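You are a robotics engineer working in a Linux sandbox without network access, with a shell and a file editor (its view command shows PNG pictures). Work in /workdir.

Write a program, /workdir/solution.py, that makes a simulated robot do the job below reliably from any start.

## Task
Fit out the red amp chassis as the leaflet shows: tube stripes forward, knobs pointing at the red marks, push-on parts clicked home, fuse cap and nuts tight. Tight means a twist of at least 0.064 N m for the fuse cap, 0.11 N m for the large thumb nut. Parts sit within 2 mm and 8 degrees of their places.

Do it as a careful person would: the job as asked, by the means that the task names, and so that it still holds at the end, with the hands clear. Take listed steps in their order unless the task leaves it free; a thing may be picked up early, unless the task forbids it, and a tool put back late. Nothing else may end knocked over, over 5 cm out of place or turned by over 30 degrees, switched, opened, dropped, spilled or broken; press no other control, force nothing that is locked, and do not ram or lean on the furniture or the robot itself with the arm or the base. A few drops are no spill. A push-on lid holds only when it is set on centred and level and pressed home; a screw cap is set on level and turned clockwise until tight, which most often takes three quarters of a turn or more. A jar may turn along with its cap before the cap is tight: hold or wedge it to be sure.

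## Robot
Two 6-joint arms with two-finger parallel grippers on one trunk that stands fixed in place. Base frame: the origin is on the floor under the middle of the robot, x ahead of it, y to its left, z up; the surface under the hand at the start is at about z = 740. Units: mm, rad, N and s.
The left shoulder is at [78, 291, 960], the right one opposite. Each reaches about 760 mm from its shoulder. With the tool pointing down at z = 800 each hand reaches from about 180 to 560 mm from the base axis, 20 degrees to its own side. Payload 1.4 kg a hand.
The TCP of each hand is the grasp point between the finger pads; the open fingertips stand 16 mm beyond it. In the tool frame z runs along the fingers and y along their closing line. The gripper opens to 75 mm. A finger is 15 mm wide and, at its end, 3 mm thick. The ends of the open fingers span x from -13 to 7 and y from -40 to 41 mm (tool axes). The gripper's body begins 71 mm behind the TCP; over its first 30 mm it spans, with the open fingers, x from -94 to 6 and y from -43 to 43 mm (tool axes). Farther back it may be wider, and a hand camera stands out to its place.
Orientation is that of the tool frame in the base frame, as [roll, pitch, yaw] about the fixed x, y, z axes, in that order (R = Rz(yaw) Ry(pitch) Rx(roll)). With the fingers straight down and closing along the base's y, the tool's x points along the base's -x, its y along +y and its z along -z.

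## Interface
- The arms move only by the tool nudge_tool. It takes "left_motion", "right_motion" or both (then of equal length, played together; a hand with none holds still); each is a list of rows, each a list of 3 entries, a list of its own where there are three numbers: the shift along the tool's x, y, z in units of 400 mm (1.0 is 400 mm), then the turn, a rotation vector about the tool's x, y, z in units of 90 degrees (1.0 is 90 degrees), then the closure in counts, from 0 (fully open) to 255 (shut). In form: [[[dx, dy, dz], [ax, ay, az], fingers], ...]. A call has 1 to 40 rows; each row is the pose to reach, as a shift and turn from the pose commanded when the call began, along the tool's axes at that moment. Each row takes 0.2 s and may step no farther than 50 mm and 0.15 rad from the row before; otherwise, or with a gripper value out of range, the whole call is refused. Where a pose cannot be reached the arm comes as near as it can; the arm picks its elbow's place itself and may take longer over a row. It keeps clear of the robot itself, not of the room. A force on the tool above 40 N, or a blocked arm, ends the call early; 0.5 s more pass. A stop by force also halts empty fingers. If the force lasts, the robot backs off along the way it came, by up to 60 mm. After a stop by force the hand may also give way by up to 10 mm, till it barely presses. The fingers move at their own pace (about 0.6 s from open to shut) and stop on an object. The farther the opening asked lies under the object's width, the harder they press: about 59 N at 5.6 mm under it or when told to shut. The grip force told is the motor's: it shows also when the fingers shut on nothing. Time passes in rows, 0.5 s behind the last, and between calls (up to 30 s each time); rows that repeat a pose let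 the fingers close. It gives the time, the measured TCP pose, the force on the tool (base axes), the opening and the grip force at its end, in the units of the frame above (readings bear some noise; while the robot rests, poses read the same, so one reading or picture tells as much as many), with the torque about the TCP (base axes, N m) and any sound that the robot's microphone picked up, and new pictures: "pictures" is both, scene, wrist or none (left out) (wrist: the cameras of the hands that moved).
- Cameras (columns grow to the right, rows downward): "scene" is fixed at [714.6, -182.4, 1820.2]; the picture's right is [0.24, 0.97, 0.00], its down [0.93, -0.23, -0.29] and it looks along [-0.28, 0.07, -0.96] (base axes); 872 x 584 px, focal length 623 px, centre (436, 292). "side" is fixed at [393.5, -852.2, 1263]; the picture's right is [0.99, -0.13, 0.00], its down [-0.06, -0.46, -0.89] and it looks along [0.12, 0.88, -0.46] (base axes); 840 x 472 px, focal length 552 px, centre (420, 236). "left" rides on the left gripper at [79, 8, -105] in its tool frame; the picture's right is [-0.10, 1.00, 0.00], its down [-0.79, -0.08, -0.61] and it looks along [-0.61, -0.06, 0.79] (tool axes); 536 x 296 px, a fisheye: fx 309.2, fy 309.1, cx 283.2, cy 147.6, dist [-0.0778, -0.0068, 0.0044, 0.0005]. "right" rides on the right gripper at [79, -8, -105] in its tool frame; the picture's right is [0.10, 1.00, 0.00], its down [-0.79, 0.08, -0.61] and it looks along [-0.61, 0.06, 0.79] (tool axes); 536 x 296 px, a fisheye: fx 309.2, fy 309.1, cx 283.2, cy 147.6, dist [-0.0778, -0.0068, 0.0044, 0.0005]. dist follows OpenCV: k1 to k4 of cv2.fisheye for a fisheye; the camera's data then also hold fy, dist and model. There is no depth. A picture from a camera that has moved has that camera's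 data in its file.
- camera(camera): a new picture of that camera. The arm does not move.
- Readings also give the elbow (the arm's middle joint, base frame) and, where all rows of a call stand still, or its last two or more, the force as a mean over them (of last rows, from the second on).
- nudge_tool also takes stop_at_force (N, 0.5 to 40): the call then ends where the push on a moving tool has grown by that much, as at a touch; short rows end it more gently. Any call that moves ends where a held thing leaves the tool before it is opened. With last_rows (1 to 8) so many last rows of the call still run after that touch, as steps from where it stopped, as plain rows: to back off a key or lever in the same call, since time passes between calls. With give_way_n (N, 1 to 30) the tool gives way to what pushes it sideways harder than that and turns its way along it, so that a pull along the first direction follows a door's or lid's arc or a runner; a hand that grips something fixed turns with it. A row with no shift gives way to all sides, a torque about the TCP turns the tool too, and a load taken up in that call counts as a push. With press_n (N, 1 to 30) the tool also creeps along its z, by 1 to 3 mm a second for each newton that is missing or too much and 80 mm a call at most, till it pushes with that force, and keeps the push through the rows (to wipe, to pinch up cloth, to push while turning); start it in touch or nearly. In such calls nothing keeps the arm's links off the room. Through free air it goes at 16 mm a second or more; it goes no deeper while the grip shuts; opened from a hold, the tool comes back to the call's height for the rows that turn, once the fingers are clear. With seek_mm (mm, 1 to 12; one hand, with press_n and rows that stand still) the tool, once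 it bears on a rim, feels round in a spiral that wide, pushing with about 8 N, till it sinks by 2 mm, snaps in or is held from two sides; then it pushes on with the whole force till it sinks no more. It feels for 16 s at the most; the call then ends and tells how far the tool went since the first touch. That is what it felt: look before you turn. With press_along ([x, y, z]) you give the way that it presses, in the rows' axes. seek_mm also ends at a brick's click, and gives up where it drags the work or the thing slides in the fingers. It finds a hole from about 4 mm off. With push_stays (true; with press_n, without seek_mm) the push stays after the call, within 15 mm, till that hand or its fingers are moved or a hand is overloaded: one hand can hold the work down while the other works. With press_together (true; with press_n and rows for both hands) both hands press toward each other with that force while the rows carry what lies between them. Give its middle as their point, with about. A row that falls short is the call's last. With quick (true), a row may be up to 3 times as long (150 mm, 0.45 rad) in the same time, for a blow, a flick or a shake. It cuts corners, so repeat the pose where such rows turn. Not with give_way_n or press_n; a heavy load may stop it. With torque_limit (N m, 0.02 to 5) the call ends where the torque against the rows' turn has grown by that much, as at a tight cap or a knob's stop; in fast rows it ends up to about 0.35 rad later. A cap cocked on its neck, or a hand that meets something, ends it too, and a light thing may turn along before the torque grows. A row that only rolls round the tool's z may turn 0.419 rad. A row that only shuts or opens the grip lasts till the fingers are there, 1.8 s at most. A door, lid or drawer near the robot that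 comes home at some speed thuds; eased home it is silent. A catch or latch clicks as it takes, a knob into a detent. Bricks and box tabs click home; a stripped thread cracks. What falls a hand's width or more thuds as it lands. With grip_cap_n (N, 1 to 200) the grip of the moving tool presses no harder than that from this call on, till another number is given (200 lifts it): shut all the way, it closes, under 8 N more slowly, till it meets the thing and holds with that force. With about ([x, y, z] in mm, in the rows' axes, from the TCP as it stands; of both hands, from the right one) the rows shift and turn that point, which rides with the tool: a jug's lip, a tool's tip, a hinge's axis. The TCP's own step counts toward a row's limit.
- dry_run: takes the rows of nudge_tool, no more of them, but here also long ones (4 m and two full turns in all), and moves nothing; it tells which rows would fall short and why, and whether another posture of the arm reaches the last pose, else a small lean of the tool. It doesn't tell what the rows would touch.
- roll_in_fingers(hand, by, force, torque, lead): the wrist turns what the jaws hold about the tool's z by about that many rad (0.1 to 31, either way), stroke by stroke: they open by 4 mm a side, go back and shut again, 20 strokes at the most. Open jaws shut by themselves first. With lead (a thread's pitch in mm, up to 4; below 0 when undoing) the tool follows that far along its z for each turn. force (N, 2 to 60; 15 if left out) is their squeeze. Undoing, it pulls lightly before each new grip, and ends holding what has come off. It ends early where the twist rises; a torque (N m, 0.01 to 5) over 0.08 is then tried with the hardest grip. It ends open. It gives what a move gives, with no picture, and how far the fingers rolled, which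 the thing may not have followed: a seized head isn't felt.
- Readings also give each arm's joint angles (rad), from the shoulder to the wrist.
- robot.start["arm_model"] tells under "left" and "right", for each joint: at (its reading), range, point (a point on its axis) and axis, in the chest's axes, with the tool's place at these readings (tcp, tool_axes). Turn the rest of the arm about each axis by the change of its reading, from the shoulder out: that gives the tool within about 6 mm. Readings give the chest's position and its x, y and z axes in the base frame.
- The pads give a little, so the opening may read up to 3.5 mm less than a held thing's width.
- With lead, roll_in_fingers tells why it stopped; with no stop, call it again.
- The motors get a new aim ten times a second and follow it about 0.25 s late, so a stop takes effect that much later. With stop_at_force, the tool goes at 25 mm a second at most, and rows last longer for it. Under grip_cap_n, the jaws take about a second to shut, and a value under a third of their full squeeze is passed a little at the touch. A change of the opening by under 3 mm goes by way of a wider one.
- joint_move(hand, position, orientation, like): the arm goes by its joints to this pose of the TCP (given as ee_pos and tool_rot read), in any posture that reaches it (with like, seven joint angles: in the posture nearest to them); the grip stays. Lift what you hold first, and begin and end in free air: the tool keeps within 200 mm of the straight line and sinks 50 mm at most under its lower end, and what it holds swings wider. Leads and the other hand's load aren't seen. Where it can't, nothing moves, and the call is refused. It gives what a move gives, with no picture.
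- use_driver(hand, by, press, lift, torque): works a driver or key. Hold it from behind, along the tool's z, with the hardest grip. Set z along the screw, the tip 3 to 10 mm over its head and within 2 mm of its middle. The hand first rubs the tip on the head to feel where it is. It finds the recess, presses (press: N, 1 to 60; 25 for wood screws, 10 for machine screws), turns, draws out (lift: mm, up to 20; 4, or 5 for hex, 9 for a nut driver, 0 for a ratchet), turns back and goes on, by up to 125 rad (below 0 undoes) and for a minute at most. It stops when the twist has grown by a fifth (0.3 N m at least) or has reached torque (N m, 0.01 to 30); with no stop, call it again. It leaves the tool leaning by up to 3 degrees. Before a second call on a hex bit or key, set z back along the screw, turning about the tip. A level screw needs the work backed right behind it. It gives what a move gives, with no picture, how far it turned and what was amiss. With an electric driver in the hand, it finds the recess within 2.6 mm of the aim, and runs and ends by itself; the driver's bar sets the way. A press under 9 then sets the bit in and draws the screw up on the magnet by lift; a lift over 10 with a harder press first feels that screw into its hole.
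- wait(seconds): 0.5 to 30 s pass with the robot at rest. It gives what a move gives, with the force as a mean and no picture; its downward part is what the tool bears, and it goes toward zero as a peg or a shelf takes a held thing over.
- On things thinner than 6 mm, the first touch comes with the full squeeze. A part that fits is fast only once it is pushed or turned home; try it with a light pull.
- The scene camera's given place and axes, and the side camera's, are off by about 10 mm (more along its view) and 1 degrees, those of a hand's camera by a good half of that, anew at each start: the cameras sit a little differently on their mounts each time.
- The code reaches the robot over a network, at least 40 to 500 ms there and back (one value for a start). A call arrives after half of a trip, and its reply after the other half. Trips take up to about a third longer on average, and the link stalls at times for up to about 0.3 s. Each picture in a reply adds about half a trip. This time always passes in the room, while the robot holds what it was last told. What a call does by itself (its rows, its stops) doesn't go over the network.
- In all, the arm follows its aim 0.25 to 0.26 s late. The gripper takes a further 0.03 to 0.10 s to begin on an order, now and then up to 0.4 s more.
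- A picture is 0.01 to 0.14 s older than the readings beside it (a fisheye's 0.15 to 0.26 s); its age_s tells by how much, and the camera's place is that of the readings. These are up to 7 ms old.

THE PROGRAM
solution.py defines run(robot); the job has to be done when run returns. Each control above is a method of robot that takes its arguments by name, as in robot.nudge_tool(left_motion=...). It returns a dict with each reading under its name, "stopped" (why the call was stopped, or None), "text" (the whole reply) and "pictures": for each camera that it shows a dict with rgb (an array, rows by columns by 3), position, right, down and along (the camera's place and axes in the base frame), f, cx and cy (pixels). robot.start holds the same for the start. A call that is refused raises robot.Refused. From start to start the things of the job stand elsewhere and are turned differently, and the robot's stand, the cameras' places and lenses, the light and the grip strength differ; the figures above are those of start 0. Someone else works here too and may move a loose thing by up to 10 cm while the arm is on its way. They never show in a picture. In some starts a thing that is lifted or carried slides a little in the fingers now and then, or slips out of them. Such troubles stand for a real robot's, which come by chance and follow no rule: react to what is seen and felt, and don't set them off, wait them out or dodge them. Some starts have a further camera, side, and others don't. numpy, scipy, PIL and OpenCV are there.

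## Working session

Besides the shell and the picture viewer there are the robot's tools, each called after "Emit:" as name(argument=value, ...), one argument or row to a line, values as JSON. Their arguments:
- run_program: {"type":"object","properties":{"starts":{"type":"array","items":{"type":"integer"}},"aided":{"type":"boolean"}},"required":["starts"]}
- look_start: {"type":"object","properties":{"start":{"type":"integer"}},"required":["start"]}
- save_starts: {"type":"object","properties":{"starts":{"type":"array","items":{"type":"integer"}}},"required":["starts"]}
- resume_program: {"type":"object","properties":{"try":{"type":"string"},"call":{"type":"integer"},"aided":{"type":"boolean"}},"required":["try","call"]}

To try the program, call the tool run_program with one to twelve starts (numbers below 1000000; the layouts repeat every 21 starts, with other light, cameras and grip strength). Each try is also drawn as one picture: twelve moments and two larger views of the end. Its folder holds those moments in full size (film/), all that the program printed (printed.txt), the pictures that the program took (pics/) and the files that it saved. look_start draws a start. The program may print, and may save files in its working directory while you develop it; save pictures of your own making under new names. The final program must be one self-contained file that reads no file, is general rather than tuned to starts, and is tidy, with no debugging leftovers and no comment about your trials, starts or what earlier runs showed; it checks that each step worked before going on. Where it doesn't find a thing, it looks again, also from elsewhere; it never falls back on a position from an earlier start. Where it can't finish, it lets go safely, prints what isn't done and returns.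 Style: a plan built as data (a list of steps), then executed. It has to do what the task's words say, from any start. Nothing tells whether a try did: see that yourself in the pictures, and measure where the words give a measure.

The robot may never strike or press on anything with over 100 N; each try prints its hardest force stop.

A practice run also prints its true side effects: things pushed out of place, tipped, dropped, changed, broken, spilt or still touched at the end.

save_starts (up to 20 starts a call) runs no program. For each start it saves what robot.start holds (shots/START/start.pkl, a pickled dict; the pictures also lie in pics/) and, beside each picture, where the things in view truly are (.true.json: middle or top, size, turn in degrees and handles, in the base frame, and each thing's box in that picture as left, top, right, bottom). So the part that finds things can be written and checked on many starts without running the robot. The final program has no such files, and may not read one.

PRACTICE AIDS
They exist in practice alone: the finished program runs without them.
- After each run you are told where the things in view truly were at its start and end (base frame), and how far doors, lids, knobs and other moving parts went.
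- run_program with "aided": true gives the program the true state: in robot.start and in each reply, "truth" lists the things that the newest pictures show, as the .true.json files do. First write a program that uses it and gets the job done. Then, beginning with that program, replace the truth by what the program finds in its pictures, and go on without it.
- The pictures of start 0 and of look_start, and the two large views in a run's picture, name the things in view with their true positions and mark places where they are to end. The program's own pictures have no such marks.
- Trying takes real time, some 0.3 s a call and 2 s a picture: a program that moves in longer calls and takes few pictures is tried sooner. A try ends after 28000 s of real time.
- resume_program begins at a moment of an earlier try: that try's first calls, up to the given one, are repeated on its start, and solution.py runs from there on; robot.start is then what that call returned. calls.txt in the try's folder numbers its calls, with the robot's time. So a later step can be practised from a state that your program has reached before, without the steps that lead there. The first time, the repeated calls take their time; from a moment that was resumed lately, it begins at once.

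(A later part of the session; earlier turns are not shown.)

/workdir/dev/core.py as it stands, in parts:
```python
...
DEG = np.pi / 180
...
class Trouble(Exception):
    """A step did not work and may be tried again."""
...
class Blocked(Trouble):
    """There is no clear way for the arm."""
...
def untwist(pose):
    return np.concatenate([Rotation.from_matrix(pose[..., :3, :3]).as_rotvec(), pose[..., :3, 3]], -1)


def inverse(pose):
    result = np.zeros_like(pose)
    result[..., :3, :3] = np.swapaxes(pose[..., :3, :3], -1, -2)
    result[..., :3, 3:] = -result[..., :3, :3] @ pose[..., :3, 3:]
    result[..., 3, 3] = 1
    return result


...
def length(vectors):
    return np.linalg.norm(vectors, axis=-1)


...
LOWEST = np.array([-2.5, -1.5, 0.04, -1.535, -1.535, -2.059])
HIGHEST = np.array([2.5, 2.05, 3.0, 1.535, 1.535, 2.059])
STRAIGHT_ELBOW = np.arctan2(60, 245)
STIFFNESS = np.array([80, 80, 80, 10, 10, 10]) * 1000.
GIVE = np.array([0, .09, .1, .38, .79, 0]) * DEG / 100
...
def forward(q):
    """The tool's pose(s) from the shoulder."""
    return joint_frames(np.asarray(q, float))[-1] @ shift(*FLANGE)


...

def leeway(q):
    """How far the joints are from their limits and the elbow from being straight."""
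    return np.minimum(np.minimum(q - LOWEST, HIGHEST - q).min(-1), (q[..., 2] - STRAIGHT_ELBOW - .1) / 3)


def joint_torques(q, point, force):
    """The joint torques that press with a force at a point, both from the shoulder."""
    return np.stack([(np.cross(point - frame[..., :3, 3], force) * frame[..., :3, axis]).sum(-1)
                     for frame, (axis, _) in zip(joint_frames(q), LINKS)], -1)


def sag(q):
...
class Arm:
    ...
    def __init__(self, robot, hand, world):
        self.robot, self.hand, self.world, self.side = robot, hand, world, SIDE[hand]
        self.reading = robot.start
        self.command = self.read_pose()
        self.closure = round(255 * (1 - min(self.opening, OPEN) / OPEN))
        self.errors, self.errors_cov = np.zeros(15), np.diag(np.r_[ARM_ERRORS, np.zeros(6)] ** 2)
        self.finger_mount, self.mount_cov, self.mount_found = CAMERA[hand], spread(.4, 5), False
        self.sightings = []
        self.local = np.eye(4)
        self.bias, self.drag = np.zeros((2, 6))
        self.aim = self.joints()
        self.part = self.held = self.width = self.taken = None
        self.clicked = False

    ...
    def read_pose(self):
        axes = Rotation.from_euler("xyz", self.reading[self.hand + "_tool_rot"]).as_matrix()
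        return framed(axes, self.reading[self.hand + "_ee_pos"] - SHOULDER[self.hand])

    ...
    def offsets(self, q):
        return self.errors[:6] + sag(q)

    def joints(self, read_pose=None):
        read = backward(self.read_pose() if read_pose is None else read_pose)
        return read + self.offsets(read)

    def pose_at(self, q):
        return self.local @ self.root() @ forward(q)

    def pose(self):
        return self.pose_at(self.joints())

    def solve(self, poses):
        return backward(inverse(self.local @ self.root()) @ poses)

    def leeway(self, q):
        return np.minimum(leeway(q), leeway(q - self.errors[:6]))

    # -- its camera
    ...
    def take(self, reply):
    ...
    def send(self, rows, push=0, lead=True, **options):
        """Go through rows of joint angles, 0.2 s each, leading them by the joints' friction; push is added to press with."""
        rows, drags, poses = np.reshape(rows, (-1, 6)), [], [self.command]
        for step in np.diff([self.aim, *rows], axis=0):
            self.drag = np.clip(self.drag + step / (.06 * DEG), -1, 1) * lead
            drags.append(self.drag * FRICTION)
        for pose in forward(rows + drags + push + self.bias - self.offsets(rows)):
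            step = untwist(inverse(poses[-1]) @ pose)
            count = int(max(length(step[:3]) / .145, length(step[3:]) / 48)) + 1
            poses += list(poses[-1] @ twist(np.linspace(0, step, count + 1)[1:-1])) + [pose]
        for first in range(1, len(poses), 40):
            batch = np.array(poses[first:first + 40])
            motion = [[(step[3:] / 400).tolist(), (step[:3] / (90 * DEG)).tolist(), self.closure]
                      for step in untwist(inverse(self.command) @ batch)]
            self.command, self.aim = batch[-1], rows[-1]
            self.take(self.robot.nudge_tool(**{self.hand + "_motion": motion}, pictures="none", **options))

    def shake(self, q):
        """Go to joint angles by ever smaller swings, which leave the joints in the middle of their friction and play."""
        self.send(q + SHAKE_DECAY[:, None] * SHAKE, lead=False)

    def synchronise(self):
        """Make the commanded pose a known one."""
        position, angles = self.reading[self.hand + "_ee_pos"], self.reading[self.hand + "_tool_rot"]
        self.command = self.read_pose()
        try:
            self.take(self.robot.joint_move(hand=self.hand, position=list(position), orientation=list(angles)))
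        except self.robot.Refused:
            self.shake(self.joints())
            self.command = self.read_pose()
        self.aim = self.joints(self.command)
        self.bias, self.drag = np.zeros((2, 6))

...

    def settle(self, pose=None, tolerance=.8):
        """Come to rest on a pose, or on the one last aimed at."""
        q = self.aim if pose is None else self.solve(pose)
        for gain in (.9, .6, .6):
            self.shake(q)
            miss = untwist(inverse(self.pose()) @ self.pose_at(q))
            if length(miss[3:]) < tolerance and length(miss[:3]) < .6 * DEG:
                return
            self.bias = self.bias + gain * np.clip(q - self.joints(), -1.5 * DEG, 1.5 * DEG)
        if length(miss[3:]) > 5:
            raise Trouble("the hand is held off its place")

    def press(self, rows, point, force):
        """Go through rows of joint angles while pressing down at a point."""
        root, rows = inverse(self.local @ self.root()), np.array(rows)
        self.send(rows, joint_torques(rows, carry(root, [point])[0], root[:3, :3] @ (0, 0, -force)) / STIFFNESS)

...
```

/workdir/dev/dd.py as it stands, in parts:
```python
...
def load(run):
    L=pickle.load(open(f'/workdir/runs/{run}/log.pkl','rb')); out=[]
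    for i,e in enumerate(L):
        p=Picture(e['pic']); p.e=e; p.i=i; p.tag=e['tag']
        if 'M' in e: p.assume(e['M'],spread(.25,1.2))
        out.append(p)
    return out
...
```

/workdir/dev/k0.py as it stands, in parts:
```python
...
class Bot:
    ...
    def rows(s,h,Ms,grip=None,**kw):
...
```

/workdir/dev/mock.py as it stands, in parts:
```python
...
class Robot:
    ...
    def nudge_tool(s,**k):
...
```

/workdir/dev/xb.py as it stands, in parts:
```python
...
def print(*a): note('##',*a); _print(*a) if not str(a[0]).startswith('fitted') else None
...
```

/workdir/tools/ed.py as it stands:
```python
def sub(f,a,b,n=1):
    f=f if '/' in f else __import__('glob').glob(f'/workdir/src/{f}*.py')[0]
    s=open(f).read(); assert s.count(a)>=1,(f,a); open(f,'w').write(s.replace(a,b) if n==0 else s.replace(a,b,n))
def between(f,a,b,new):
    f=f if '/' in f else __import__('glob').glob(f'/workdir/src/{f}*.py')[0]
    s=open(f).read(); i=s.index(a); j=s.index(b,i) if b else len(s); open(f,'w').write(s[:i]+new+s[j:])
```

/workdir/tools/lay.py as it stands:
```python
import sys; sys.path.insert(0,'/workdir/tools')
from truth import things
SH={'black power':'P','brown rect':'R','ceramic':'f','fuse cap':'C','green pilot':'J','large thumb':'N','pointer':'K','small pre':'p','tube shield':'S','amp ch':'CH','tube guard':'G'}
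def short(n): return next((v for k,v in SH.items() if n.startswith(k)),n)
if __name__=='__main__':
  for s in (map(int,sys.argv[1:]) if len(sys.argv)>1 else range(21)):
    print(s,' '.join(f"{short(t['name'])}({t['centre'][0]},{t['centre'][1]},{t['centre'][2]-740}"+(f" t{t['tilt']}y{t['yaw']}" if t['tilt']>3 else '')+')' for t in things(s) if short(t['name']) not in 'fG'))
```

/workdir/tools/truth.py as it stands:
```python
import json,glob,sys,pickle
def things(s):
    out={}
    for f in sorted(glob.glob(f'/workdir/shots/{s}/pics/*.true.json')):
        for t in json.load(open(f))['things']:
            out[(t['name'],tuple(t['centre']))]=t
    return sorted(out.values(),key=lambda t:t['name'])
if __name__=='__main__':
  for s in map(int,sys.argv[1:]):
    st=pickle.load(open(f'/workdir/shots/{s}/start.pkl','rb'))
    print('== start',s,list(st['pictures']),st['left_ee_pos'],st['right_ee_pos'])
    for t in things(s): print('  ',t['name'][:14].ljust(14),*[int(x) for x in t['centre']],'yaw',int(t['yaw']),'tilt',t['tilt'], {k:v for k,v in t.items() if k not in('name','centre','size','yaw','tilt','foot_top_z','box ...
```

```bash
cd /workdir; awk '/==== step 14/,0' runs/020_start258/trace.txt | grep -v "  pic\|near \|slid\|settled" | cut -c1-220 | head -70; grep -n "screw" runs/020_start258/moves.txt | sed -n '38,120p' | awk '{print $1,$2,$4,$5,$8,$14,$15,$16,$17,$18,$19,$20,$21,$22,$23,$24,$25}' | grep -v "open_to\|shut" | cut -c1-150 | tail -42
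```

```text
 714 1792s ==== step 14 first thumb nut
 718 1807s     refined find thumb nut[-137.  -219.9  755.1] t0 y-27 | true-est [-58.   30.9  -1.1] t0 y127
 718 1807s inspected thumb nut[-136.7 -220.   754.5] t0 y-34 -> thumb nut[-137.  -219.9  755.1] t0 y-27 | true-est [-58.   30.9  -1.1] t0 y127 score 23
 718 1807s plan pick right cost 8.7 final True width 20 tool pitch 40 to [-10.1  50.  925.5] t0 grasp at [-5.1  2.9 18.3] pick pitch 40
 722 1818s     refined fit thumb nut[-136.9 -219.8  754.9] t0 y-27 | true-est [-58.1  30.8  -0.9] t0 y127
 727 1830s    shut 45 N open 18.7
 728 1832s plan carry right cost 6.9 final True width 20 tool pitch 40 to [-10.1  50.  925.5] t0
 732 1845s    held thumb nut[-10.5  50.  951.2] t0 y135 | true-est [-184.5 -239.  -197.2] t0 y127 open 18.7
 738 1857s    height dip 4.51 xy [-0.4  0.7] aim [-0.   0.   0.5]
 738 1857s    height screw 4.51 xy [-0.4  0.7] aim [-0.   0.   0.5]
 739 1862s    press 3 origin  z 947.8 lag -0.6 T 0.090 open 18.7 grip 43 rows 21
 740 1864s    height screw 4.30 xy [-0.3  0.9] aim [-0.   0.   4.5]
 741 1865s    height screw 4.75 xy [-0.4  0.8] aim [-0.   0.  14.5]
 802 2078s    !! fit/screw [] stopped in row 17 (right hand): the held thing left the tool; the commanded pose is now the measured one
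 802 2078s ## first thumb nut: stopped in row 17 (right hand): the held thing left the tool; the commanded pose is now the measured one
 806 2086s    !! fit/screw [] stopped in row 3 (right hand): the torque grew by the amount asked; the commanded pose is now the measured one
 810 2092s    !! fit/screw [] stopped in row 3 (right hand): the torque grew by the amount asked; the commanded pose is now the measured one
 813 2096s fitted
 813 2096s ==== step 15 second thumb nut
 819 2114s     refined find thumb nut[-195.1 -188.7  755. ] t0 y-35 | true-est [ 0.1 -0.3 -1. ] t0 y127
 819 2114s inspected thumb nut[-194.  -188.5  754.5] t0 y-23 -> thumb nut[-195.1 -188.7  755. ] t0 y-35 | true-est [ 0.1 -0.3 -1. ] t0 y127 score 25
 819 2114s plan pick right cost 6.3 final True width 20 tool pitch 10 to [ -10.1 -152.   925.5] t0 grasp at [ 1.6 -1.6 19.3] pick pitch 10
 825 2132s     refined fit thumb nut[-195.1 -188.8  755. ] t0 y-35 | true-est [ 0.1 -0.2 -1. ] t0 y127
 829 2142s    shut 45 N open 17.8
 830 2144s plan carry right cost 5.0 final True width 20 tool pitch 10 to [ -10.1 -152.   925.5] t0
 831 2147s    !! hover/go/follow ['heard: thud'] stopped in row 12 (right hand): the held thing left the tool; the commanded pose is now the measured one
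 831 2147s ## second thumb nut: stopped in row 12 (right hand): the held thing left the tool; the commanded pose is now the measured one
 846 2179s sorted; missing [] dish[ 225.  -314.   770.2] t0 y-4 139; thumb nut[-161.2 -175.1  754.5] t0 y43 60
 850 2197s     refined find thumb nut[-162.  -174.1  753. ] t0 y17 | true-est [ 0.  -0.9  1. ] t180 y-26
 850 2197s inspected thumb nut[-161.2 -175.1  754.5] t0 y43 -> thumb nut[-162.  -174.1  753. ] t0 y17 | true-est [ 0.  -0.9  1. ] t180 y-26 score 14
 850 2197s plan pick right cost 9.8 final True width 20 tool pitch 10 to [ -10.1 -152.2  925.5] t0 grasp at [-1.6 -1.6 19.3] pick pitch 10
 855 2211s     refined fit thumb nut[-161.8 -175.   752.3] t0 y17 | true-est [-0.2 -0.   1.7] t180 y-26
 860 2223s    shut 45 N open 18.9
 861 2225s plan carry right cost 4.2 final True width 20 tool pitch 10 to [ -10.1 -152.2  925.5] t0
 865 2234s    held thumb nut[ -10.6 -151.6  952.2] t0 y45 | true-est [-0.4 -0.4  2.8] t180 y2 open 18.9
 870 2243s    height dip -0.47 xy [-0.6  0.5] aim [-0.1 -0.   0.5]
 870 2243s    height screw -0.47 xy [-0.6  0.5] aim [-0.1 -0.   0.5]
 871 2249s    press 3 origin  z 943.0 lag -0.1 T 0.020 open 18.9 grip 42 rows 25
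 872 2250s    height screw -2.49 xy [-0.1 -0.9] aim [-0.1 -0.  -0.5]
 873 2252s    height screw 7.75 xy [-1.  -1.7] aim [-0.1 -0.   9.5]
 876 2265s    press 3 origin  z 942.8 lag -0.0 T 0.030 open 18.9 grip 42 rows 25
 877 2267s    height screw -2.25 xy [-0.4 -0.1] aim [ 1.   1.4 -2.5]
 878 2268s    height screw 6.77 xy [-0.   0.1] aim [1.  1.4 7.5]
 881 2282s    press 3 origin  z 949.7 lag -0.0 T 0.090 open 18.9 grip 42 rows 25
 882 2283s    height screw 3.96 xy [2.  0.3] aim [-0.7  2.5 -2.2]
 883 2285s    height screw 6.37 xy [-1.5 -0.5] aim [-0.7  2.5  7.8]
1023 2810s ## FAILED second thumb nut Lost('the second thumb nut does not get tight')
1023 2810s Traceback (most recent call last):
  File "solution.py", line 2597, in run
    try: F.fit(step); note('fitted')
         ~~~~~^^^^^^
  File "solution.py", line 2149, in fit
    step.fasten(self, holder, step, target)
    ~~~~~~~~~~~^^^^^^^^^^^^^^^^^^^^^^^^^^^^
  File "solution.py", line 2390, in screw
    raise Lost(f"the {step.name} does not get tight")
<run_path>.Lost: the second thumb nut does not get tight

575:740 1864 fit/screw rows2 949.8] 0.01] open18.7 grip42         
576:741 1865 screw/slide/follow rows4 950.2] 0.05] open18.7 grip43         
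577:742 1867 fit/screw rows2 950.0] 0.0] open18.7 grip43         
579:744 1874 fit/screw rows22 952.8] -0.02] open28.8 grip0         
581:746 1881 fit/screw rows22 952.1] 0.09] open18.2 grip31         
583:748 1888 fit/screw rows22 952.6] -0.04] open29.3 grip0         
585:750 1896 fit/screw rows22 951.5] 0.08] open17.9 grip33         
587:752 1903 fit/screw rows22 952.5] -0.04] open29.3 grip0         
589:754 1910 fit/screw rows22 951.8] 0.08] open18.3 grip31         
591:756 1917 fit/screw rows22 952.1] -0.02] open29.2 grip0         
593:758 1924 fit/screw rows22 950.5] 0.08] open19.0 grip29         
595:760 1931 fit/screw rows22 952.4] -0.03] open29.1 grip0         
597:762 1938 fit/screw rows22 950.5] 0.06] open18.8 grip31         
599:764 1945 fit/screw rows22 952.6] -0.04] open29.0 grip0         
601:766 1952 fit/screw rows22 951.2] 0.07] open17.5 grip33         
603:768 1959 fit/screw rows22 951.2] -0.04] open29.5 grip0         
605:770 1966 fit/screw rows22 950.1] 0.01] open18.2 grip30         
607:772 1973 fit/screw rows22 951.7] -0.04] open29.2 grip0         
609:774 1980 fit/screw rows22 949.8] 0.06] open18.9 grip31         
611:776 1987 fit/screw rows22 950.8] -0.02] open28.6 grip0         
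613:778 1994 fit/screw rows22 950.4] 0.11] open18.8 grip32         
615:780 2001 fit/screw rows22 951.3] -0.04] open29.1 grip0         
617:782 2008 fit/screw rows22 948.7] 0.04] open18.2 grip30         
619:784 2015 fit/screw rows22 951.0] -0.06] open29.4 grip0         
621:786 2022 fit/screw rows22 949.9] 0.04] open17.4 grip30         
623:788 2029 fit/screw rows22 950.5] -0.07] open29.3 grip0         
625:790 2037 fit/screw rows22 949.2] 0.05] open18.3 grip30         
627:792 2043 fit/screw rows22 950.7] -0.06] open29.3 grip0         
629:794 2051 fit/screw rows22 949.4] 0.1] open19.0 grip31         
631:796 2057 fit/screw rows22 949.9] -0.06] open28.5 grip0         
633:798 2064 fit/screw rows22 948.5] 0.09] open19.1 grip32         
635:800 2071 fit/screw rows22 950.9] -0.03] open28.6 grip0         
637:802 2078 fit/screw rows22 957.2] -0.07] open0.0 grip43 stopped in row 17 (right hand): the held thing
639:804 2083 fit/screw rows15 945.6] -0.03] open29.2 grip0         
641:806 2086 fit/screw rows22 945.7] -0.19] open18.8 grip32 stopped in row 3 (right hand): the torque grew
643:808 2089 fit/screw rows2 947.4] -0.04] open28.9 grip0         
645:810 2092 fit/screw rows22 947.7] -0.03] open18.8 grip31 stopped in row 3 (right hand): the torque grew
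646:811 2093 fit/screw/relax rows1 947.8] 0.0] open18.8 grip30         
692:871 2249 fit/screw/press rows25 942.8] 0.02] open18.9 grip42         
693:872 2250 fit/screw rows2 943.2] 0.0] open18.9 grip42         
694:873 2252 screw/slide/follow rows4 953.4] 0.02] open18.9 grip42         
695:874 2258 fit/screw rows25 955.3] -0.05] open18.9 grip42         
```

```bash
cd /workdir; python3 tools/lay.py 2>&1 | cut -c1-330 | head -44; cat /tmp/b2.out | tail -30
```

```text
0 CH(510.0,-5.0,101.0) P(640.0,-160.0,15.0 t92y5.0) P(642.0,-270.0,43.0) R(496.0,-358.0,26.0 t78y144.0) C(407.0,-220.0,20.0) J(328.0,-357.0,18.0) N(290.0,-221.0,5.0) K(301.0,226.0,19.0) K(372.0,313.0,19.0) K(466.0,348.0,19.0) p(540.0,230.0,40.0) p(557.0,378.0,28.0) S(373.0,413.0,33.0) S(321.0,141.0,42.0)
1 CH(410.0,-105.0,101.0) P(511.0,-342.0,52.0) P(507.0,-423.0,52.0) R(341.0,-447.0,27.0 t87y68.0) C(290.0,-323.0,20.0) J(402.0,-492.0,9.0) N(237.0,-328.0,14.0) K(283.0,124.0,19.0) K(216.0,146.0,19.0) K(239.0,274.0,10.0) p(479.0,157.0,20.0 t90y-162.0) p(413.0,267.0,28.0) S(309.0,289.0,14.0 t90y-1.0) S(224.0,79.0,42.0)
2 CH(510.0,-55.0,101.0) P(488.0,-321.0,24.0 t92y-91.0) P(604.0,-355.0,52.0) R(431.0,-403.0,26.0 t78y-180.0) C(410.0,-290.0,20.0) J(607.0,-272.0,18.0) N(331.0,-218.0,14.0) K(377.0,179.0,19.0) K(287.0,190.0,13.0 t29y173.0) K(418.0,267.0,19.0) p(504.0,217.0,37.0) p(546.0,281.0,37.0) S(338.0,101.0,42.0) S(408.0,323.0,33.0)
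3 CH(408.0,27.0,101.0) P(535.0,-219.0,43.0) P(446.0,-391.0,19.0 t101y-56.0) R(411.0,-389.0,21.0 t100y0.0) C(349.0,-204.0,20.0) J(570.0,-329.0,8.0 t49y54.0) N(247.0,-150.0,14.0) K(251.0,171.0,19.0) K(314.0,254.0,19.0) K(246.0,290.0,19.0) p(435.0,254.0,26.0 t69y-172.0) p(421.0,342.0,37.0) S(518.0,228.0,42.0) S(338.0,329.0,42.0)
4 CH(410.0,45.0,101.0) P(460.0,-190.0,54.0) P(460.0,-265.0,54.0) R(396.0,-310.0,26.0 t82y125.0) C(331.0,-246.0,20.0) J(548.0,-157.0,9.0 t180y-13.0) N(210.0,-101.0,14.0) K(217.0,275.0,19.0) K(320.0,335.0,19.0) K(236.0,352.0,19.0) p(446.0,308.0,37.0) p(456.0,389.0,37.0) S(447.0,448.0,33.0) S(317.0,446.0,33.0)
5 CH(410.0,45.0,101.0) P(580.0,-181.0,15.0 t93y90.0) P(388.0,-224.0,24.0 t92y-130.0) R(350.0,-345.0,18.0 t87y117.0) C(312.0,-152.0,20.0) J(281.0,-111.0,18.0) N(238.0,-104.0,14.0) K(263.0,251.0,19.0) K(282.0,300.0,19.0) K(305.0,497.0,10.0) p(401.0,267.0,37.0) p(417.0,327.0,37.0) S(493.0,358.0,42.0) S(587.0,358.0,33.0)
6 CH(460.0,-55.0,101.0) P(544.0,-282.0,52.0) P(562.0,-338.0,52.0) R(415.0,-404.0,27.0 t87y-102.0) C(391.0,-263.0,20.0) J(287.0,-350.0,18.0) N(265.0,-244.0,14.0) K(350.0,168.0,19.0) K(295.0,208.0,19.0) K(317.0,350.0,10.0) p(485.0,218.0,37.0) p(485.0,347.0,28.0) S(540.0,213.0,42.0) S(431.0,349.0,33.0)
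7 CH(510.0,95.0,101.0) P(597.0,-164.0,52.0) P(642.0,-241.0,43.0) R(456.0,-324.0,18.0 t87y49.0) C(450.0,-129.0,20.0) J(411.0,-297.0,9.0) N(356.0,-88.0,14.0) K(278.0,300.0,10.0) K(362.0,324.0,19.0) K(276.0,369.0,11.0 t90y-100.0) p(516.0,333.0,37.0) p(536.0,452.0,37.0) S(654.0,292.0,14.0 t90y-119.0) S(433.0,495.0,33.0)
8 CH(560.0,-5.0,101.0) P(610.0,-240.0,54.0) P(661.0,-344.0,52.0) R(565.0,-366.0,26.0 t78y160.0) C(425.0,-276.0,20.0) J(686.0,-171.0,9.0) N(360.0,-169.0,14.0) K(366.0,215.0,19.0) K(509.0,262.0,19.0) K(420.0,373.0,11.0 t90y156.0) p(621.0,235.0,37.0) p(587.0,341.0,37.0) S(560.0,227.0,42.0) S(468.0,331.0,42.0)
9 CH(560.0,-5.0,101.0) P(693.0,-285.0,43.0) P(709.0,-324.0,16.0 t92y-109.0) R(511.0,-345.0,27.0 t87y57.0) C(437.0,-291.0,20.0) J(716.0,-298.0,8.0 t90y-25.0) N(417.0,-217.0,14.0) K(389.0,194.0,19.0) K(365.0,248.0,19.0) K(395.0,318.0,19.0) p(588.0,265.0,37.0) p(570.0,332.0,37.0) S(736.0,160.0,33.0) S(484.0,197.0,42.0)
10 CH(510.0,-5.0,101.0) P(631.0,-276.0,43.0) P(644.0,-337.0,43.0) R(588.0,-438.0,18.0 t87y121.0) C(428.0,-201.0,20.0) J(524.0,-377.0,9.0 t137y88.0) N(388.0,-185.0,14.0) K(354.0,180.0,19.0) K(424.0,207.0,19.0) K(351.0,274.0,19.0) p(582.0,195.0,19.0 t90y47.0) p(524.0,260.0,37.0) S(402.0,314.0,42.0) S(586.0,329.0,42.0)
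11 CH(560.0,45.0,101.0) P(549.0,-155.0,24.0 t92y-104.0) P(681.0,-239.0,43.0) R(462.0,-228.0,27.0 t87y47.0) C(412.0,-140.0,20.0) J(455.0,-149.0,18.0) N(372.0,-146.0,14.0) K(354.0,285.0,19.0) K(482.0,332.0,19.0) K(337.0,355.0,10.0) p(540.0,322.0,19.0 t90y113.0) p(586.0,421.0,28.0) S(388.0,362.0,42.0) S(631.0,319.0,42.0)
12 CH(510.0,45.0,101.0) P(650.0,-164.0,19.0 t101y107.0) P(504.0,-393.0,15.0 t93y88.0) R(441.0,-280.0,27.0 t86y175.0) C(397.0,-153.0,20.0) J(507.0,-420.0,8.0 t90y-32.0) N(334.0,-135.0,14.0) K(353.0,219.0,19.0) K(412.0,289.0,19.0) K(464.0,391.0,19.0) p(540.0,280.0,40.0) p(540.0,393.0,37.0) S(622.0,439.0,14.0 t90y-15.0) S(354.0,437
13 CH(460.0,95.0,101.0) P(643.0,-162.0,15.0 t92y-167.0) P(498.0,-292.0,20.0 t101y174.0) R(372.0,-366.0,18.0 t87y-130.0) C(342.0,-115.0,20.0) J(260.0,-189.0,18.0) N(294.0,-126.0,14.0) K(217.0,276.0,9.0 t110y138.0) K(322.0,332.0,19.0) K(272.0,366.0,19.0) p(490.0,330.0,40.0) p(508.0,415.0,37.0) S(556.0,363.0,42.0) S(610.0,179.0,33.
14 CH(560.0,95.0,101.0) P(701.0,-129.0,15.0 t92y-83.0) P(610.0,-215.0,54.0) R(421.0,-194.0,27.0 t87y22.0) C(471.0,-100.0,20.0) J(665.0,-206.0,18.0) N(384.0,-48.0,14.0) K(384.0,280.0,19.0) K(473.0,362.0,19.0) K(490.0,449.0,19.0) p(619.0,324.0,37.0) p(601.0,493.0,28.0) S(436.0,267.0,42.0) S(408.0,487.0,33.0)
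15 CH(510.0,-5.0,101.0) P(599.0,-251.0,52.0) P(560.0,-315.0,54.0) R(460.0,-241.0,27.0 t87y19.0) C(419.0,-219.0,20.0) J(429.0,-385.0,9.0) N(280.0,-215.0,5.0) N(350.0,-265.0,14.0) K(382.0,173.0,19.0) K(282.0,212.0,10.0) K(312.0,303.0,19.0) p(517.0,221.0,37.0) p(512.0,314.0,37.0) S(462.0,397.0,33.0) S(341.0,393.0,14.0 t90y-23.0)
16 CH(510.0,45.0,101.0) P(652.0,-151.0,43.0) P(653.0,-242.0,43.0) R(519.0,-333.0,21.0 t102y20.0) C(453.0,-153.0,20.0) J(303.0,-273.0,18.0) N(366.0,-142.0,14.0) K(316.0,252.0,19.0) K(324.0,348.0,19.0) K(285.0,409.0,10.0) p(525.0,383.0,37.0) p(568.0,431.0,28.0) S(465.0,389.0,42.0) S(658.0,349.0,14.0 t90y-82.0)
17 CH(460.0,95.0,101.0) P(598.0,-195.0,43.0) P(472.0,-296.0,15.0 t92y131.0) R(439.0,-282.0,52.0) C(382.0,-159.0,20.0) J(401.0,-105.0,18.0) N(356.0,-104.0,14.0) K(407.0,293.0,19.0) K(216.0,325.0,9.0 t110y34.0) K(264.0,394.0,19.0) p(499.0,304.0,37.0) p(504.0,416.0,37.0) S(276.0,243.0,42.0) S(414.0,452.0,42.0)
18 CH(510.0,-105.0,101.0) P(560.0,-340.0,54.0) P(572.0,-448.0,52.0) R(509.0,-464.0,27.0 t86y-98.0) C(444.0,-352.0,20.0) J(338.0,-400.0,18.0) N(323.0,-248.0,14.0) K(372.0,111.0,19.0) K(422.0,164.0,19.0) K(322.0,299.0,10.0) p(559.0,162.0,37.0) p(512.0,247.0,37.0) S(364.0,48.0,42.0) S(504.0,185.0,42.0)
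19 CH(560.0,-5.0,101.0) P(652.0,-209.0,52.0) P(610.0,-315.0,54.0) R(513.0,-341.0,28.0 t86y-124.0) C(486.0,-245.0,20.0) J(439.0,-179.0,18.0) N(330.0,-189.0,5.0) K(383.0,194.0,19.0) K(472.0,218.0,19.0) K(356.0,290.0,19.0) p(563.0,275.0,37.0) p(609.0,352.0,37.0) S(713.0,256.0,14.0 t90y2.0) S(333.0,6.0,33.0)
20 CH(460.0,45.0,101.0) P(555.0,-162.0,52.0) P(510.0,-265.0,54.0) R(407.0,-290.0,27.0 t87y50.0) C(337.0,-232.0,20.0) J(605.0,-127.0,9.0) N(234.0,-145.0,5.0) K(377.0,275.0,19.0) K(332.0,300.0,19.0) K(265.0,342.0,19.0) p(516.0,293.0,37.0) p(528.0,332.0,37.0) S(388.0,361.0,42.0) S(468.0,449.0,33.0)
```

```bash
cd /workdir; cp -r src dev/src_024; cat > /tmp/e1.py <<'EOF'
from ed import *
sub('p1','''HIGHEST = np.array([2.5, 2.05, 3.0, 1.535, 1.535, 2.059])
''','''HIGHEST = np.array([2.5, 2.05, 3.0, 1.535, 1.535, 2.059])
HIGHEST_AT_EASE = np.minimum(HIGHEST, (9, 9, 9, 1.42, 9, 9))
''')
between('p1','def leeway(q):','def joint_torques','''def leeway(q):
    """How far the joints are from their limits, the elbow from being straight and the wrist from the robot's beam."""
    upper, fore = q[..., 1], q[..., 1] + q[..., 2]
    ahead = (20 + 264 * np.sin(upper) + 245 * np.sin(fore) - 60 * np.cos(fore)) * np.cos(q[..., 0])
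    up = 264 * np.cos(upper) + 245 * np.cos(fore) + 60 * np.sin(fore)
    beam = np.hypot(np.maximum(ahead - 105, 0), np.maximum(up + 98, 0)) - 50
    limits = np.minimum(q - LOWEST, HIGHEST_AT_EASE - q).min(-1)
    return np.min([limits, (q[..., 2] - STRAIGHT_ELBOW - .2) / 3, beam / 300], 0)


''')
sub('p5','''        self.sightings = []
''','''        self.sightings, self.awkward = [], []
''')
sub('p5','''        return np.minimum(leeway(q), leeway(q - self.errors[:6]))
''','''        """Like that of any arm, but less near postures that this one failed to reach."""
        return np.min([leeway(q), leeway(q - self.errors[:6]), *(length(q - other) / 3 for other in self.awkward)], 0)
''')
sub('p5','''        for pose in forward(rows + drags + push + self.bias - self.offsets(rows)):
''','''        for pose in forward(np.clip(rows + drags + push + self.bias - self.offsets(rows), LOWEST - .02, HIGHEST + .02)):
''')
sub('p5','''            self.take(self.robot.nudge_tool(**{self.hand + "_motion": motion}, pictures="none", **options))
''','''            self.take(self.robot.nudge_tool(**{self.hand + "_motion": motion}, pictures="none", **options))
            if "out of reach" in self.reading["text"]:
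                self.synchronise()
                if first + 40 < len(poses) or length((self.pose() - self.pose_at(rows[-1]))[:3, 3]) > 8:
                    self.awkward.append(rows[-1])
                    raise Blocked("the arm falls short")
                self.aim = rows[-1]
''')
sub('p5','''            self.take(self.robot.joint_move(hand=self.hand, position=list(position), orientation=list(angles)))
''','''            self.take(self.robot.joint_move(hand=self.hand, position=list(position), orientation=list(angles),
                                            like=list(self.reading[self.hand + "_joint angles"])))
''')
sub('p5','''            self.shake(self.joints())
            self.command = self.read_pose()
        self.aim''','''            self.command = self.read_pose()
        self.aim''')
between('p5','    def settle(','    def press(','''    def settle(self, pose=None, tolerance=.8):
        """Come to rest on a pose, or on the one last aimed at."""
        q = self.aim if pose is None else self.solve(pose)
        for gain in (.9, .6, .6):
            self.shake(q)
            miss = untwist(inverse(self.pose()) @ self.pose_at(q))
            if length(miss[3:]) < tolerance and length(miss[:3]) < .6 * DEG:
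                return
            self.bias = self.bias + gain * np.clip(q - self.joints(), -1.5 * DEG, 1.5 * DEG)
        if length(miss[3:]) > 5:
            self.awkward.append(q)
            self.synchronise()
            raise Trouble("the hand is held off its place")

''')
EOF
PYTHONPATH=tools python3 /tmp/e1.py; python3 - <<'EOF'
import pickle
s=pickle.load(open('/workdir/shots/0/start.pkl','rb'))
print([k for k in s if 'joint' in k], s.get('left_joint angles'))
for j in s['arm_model']['right']['joints'] if isinstance(s['arm_model']['right'],dict) and 'joints' in s['arm_model']['right'] else [s['arm_model']['right']]: print(j)
EOF
grep -n "joint_move" runs/020_start252/calls.txt | head -3; grep -n "joint_move\|joint angles" dev/mock.py dev/x1[5-9].py dev/x2*.py | head; cat /tmp/b2.out
```

```text
['left_joint angles', 'right_joint angles'] [0.457, 0.129, 0.0, 1.613, 1.396, 1.566, 0.456]
{'at': [0.52447, 0.24487, 0.0, 1.47515, 1.41983, 1.56678, 0.5215], 'range': [[-2.58309, 3.01942], [-1.53589, 2.05949], [0.0, 0.0], [0.03491, 3.05433], [-1.53589, 1.53589], [0.03491, 3.10669], [-2.05949, 2.05949]], 'point': [[60.0, -300.0, -40.9], [77.3, -290.0, 0.0], [77.3, -290.0, 0.0], [132.7, -257.9, 256.1], [350.1, -132.1, 279.0], [384.4, -112.3, 205.1], [350.2, -131.9, 169.7]], 'axis': [[0.0, 0.0, 1.0], [-0.5007, 0.8656, 0.0], [0.0, 0.0, 0.0], [-0.5007, 0.8656, 0.0], [-0.5007, 0.8656, 0.0], [-0.8656, -0.5007, -0.0017], [-0.0005, 0.0043, -1.0]], 'slides': [False, False, False, False, False, False, False], 'tcp': [306.2, -131.5, 38.7], 'tool_axes': [[-1.0, -0.0029, 0.0005], [-0.0029, 1.0, 0.0043], [-0.0005, 0.0043, -1.0]]}
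1:1 0.9 s joint_move
3:3 5.6 s joint_move
754:754 1809.0 s joint_move
dev/mock.py:24:    joint_move=roll_in_fingers=wait
fuse least 2
   true  2 3 7
   wrong 
   false 0 0 0 0 0 0 0 0 0 1 2 2 2 2 2(06_111 #146 34,-232) 2(06_111 #87 260,-374) 2(06_111 #115 -41,-321) 6(06_111 #198 -102,-454)
fuse cap least 8
   true  17 21
   wrong 
   false 0 0 0 0 0 0 7 8
jewel least 5
   true  5(t21/0 02_254) 6(t162/90 05_257) 9 14 15 18 20 20 21 21 21 21 23 23
   wrong 
   false 0 0 0 0 0 0 0 0 0 0 6(00_252 #318 -182,-352)
knob least 8
   true  11 14 14 16 18 19 19 19 20 20 25 25 27 30
   wrong 
   false 0 0 0 0 0 0 0 0 5 5 5 5 5 6 7 8(11_137 #51 -180,-83) 9(02_254 #235 -162,78) 11(11_137 #130 -32,-169) 11(11_137 #62 -186,-76)
power tube least 13
   true  40 48 63 65 70 74 76 76 78 81 85 88 91 92 95 101
   wrong 
   false 21(01_106 #115 -111,-462) 44(01_106 #68 -113,-469)
preamp tube least 6
   true  17 17 20 20 21 23 23 23 24 24 27 28 32 34 35 35 36 37 38 40 41
   wrong 0(03_108 #36) 0(09_156 #85)
   false 27(09_156 #78 -72,298) 30(05_257 #92 -57,298) 43(00_105 #43 -173,524)
rectifier least 15
   true  42 44 76 82 84 84 86 88 89 89 91 92 92 95 95 99 103 105 105 107 110 110 111 115 119 120 124 125 127 128 128 131
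   wrong 46(08_134 #75)
   false 0 0 27(00_252 #89 -146,-463) 32(08_155 #48 -175,-450) 41(08_260 #79 -10,-392) 56(08_260 #89 -177,-450) 63(08_134 #48 -172,-451) 65(08_260 #96 -177,-453) 95(08_260 #72 5,-362)
shield least 9
   true  11 19 20 22 23 24 26 28 28 39
   wrong 
   false 0 0 6 6 8 8 10(07_259 #58 61,470) 10(07_259 #134 56,-458) 11(07_259 #66 88,476)
thumb nut least 8
   true  14(t0/180 06_258) 14 17
   wrong 
   false 0 0 0 0 0 0 0 0 0 20(00_147 #42 -153,-235) 23(06_258 #160 -137,-220) 23(00_126 #36 -152,-236) 24(07_112 #38 -116,-260) 24(00_252 #349 -153,-236) 25(08_260 #330 -174,-276) 27(19_124 #38 -144,-290) 27(01_253 #195 -159,-260) 32(03_255 #183 -129,-267) 35(04_256 #265 -201,-146)grep: dev/x2*.py: No such file or directory
```

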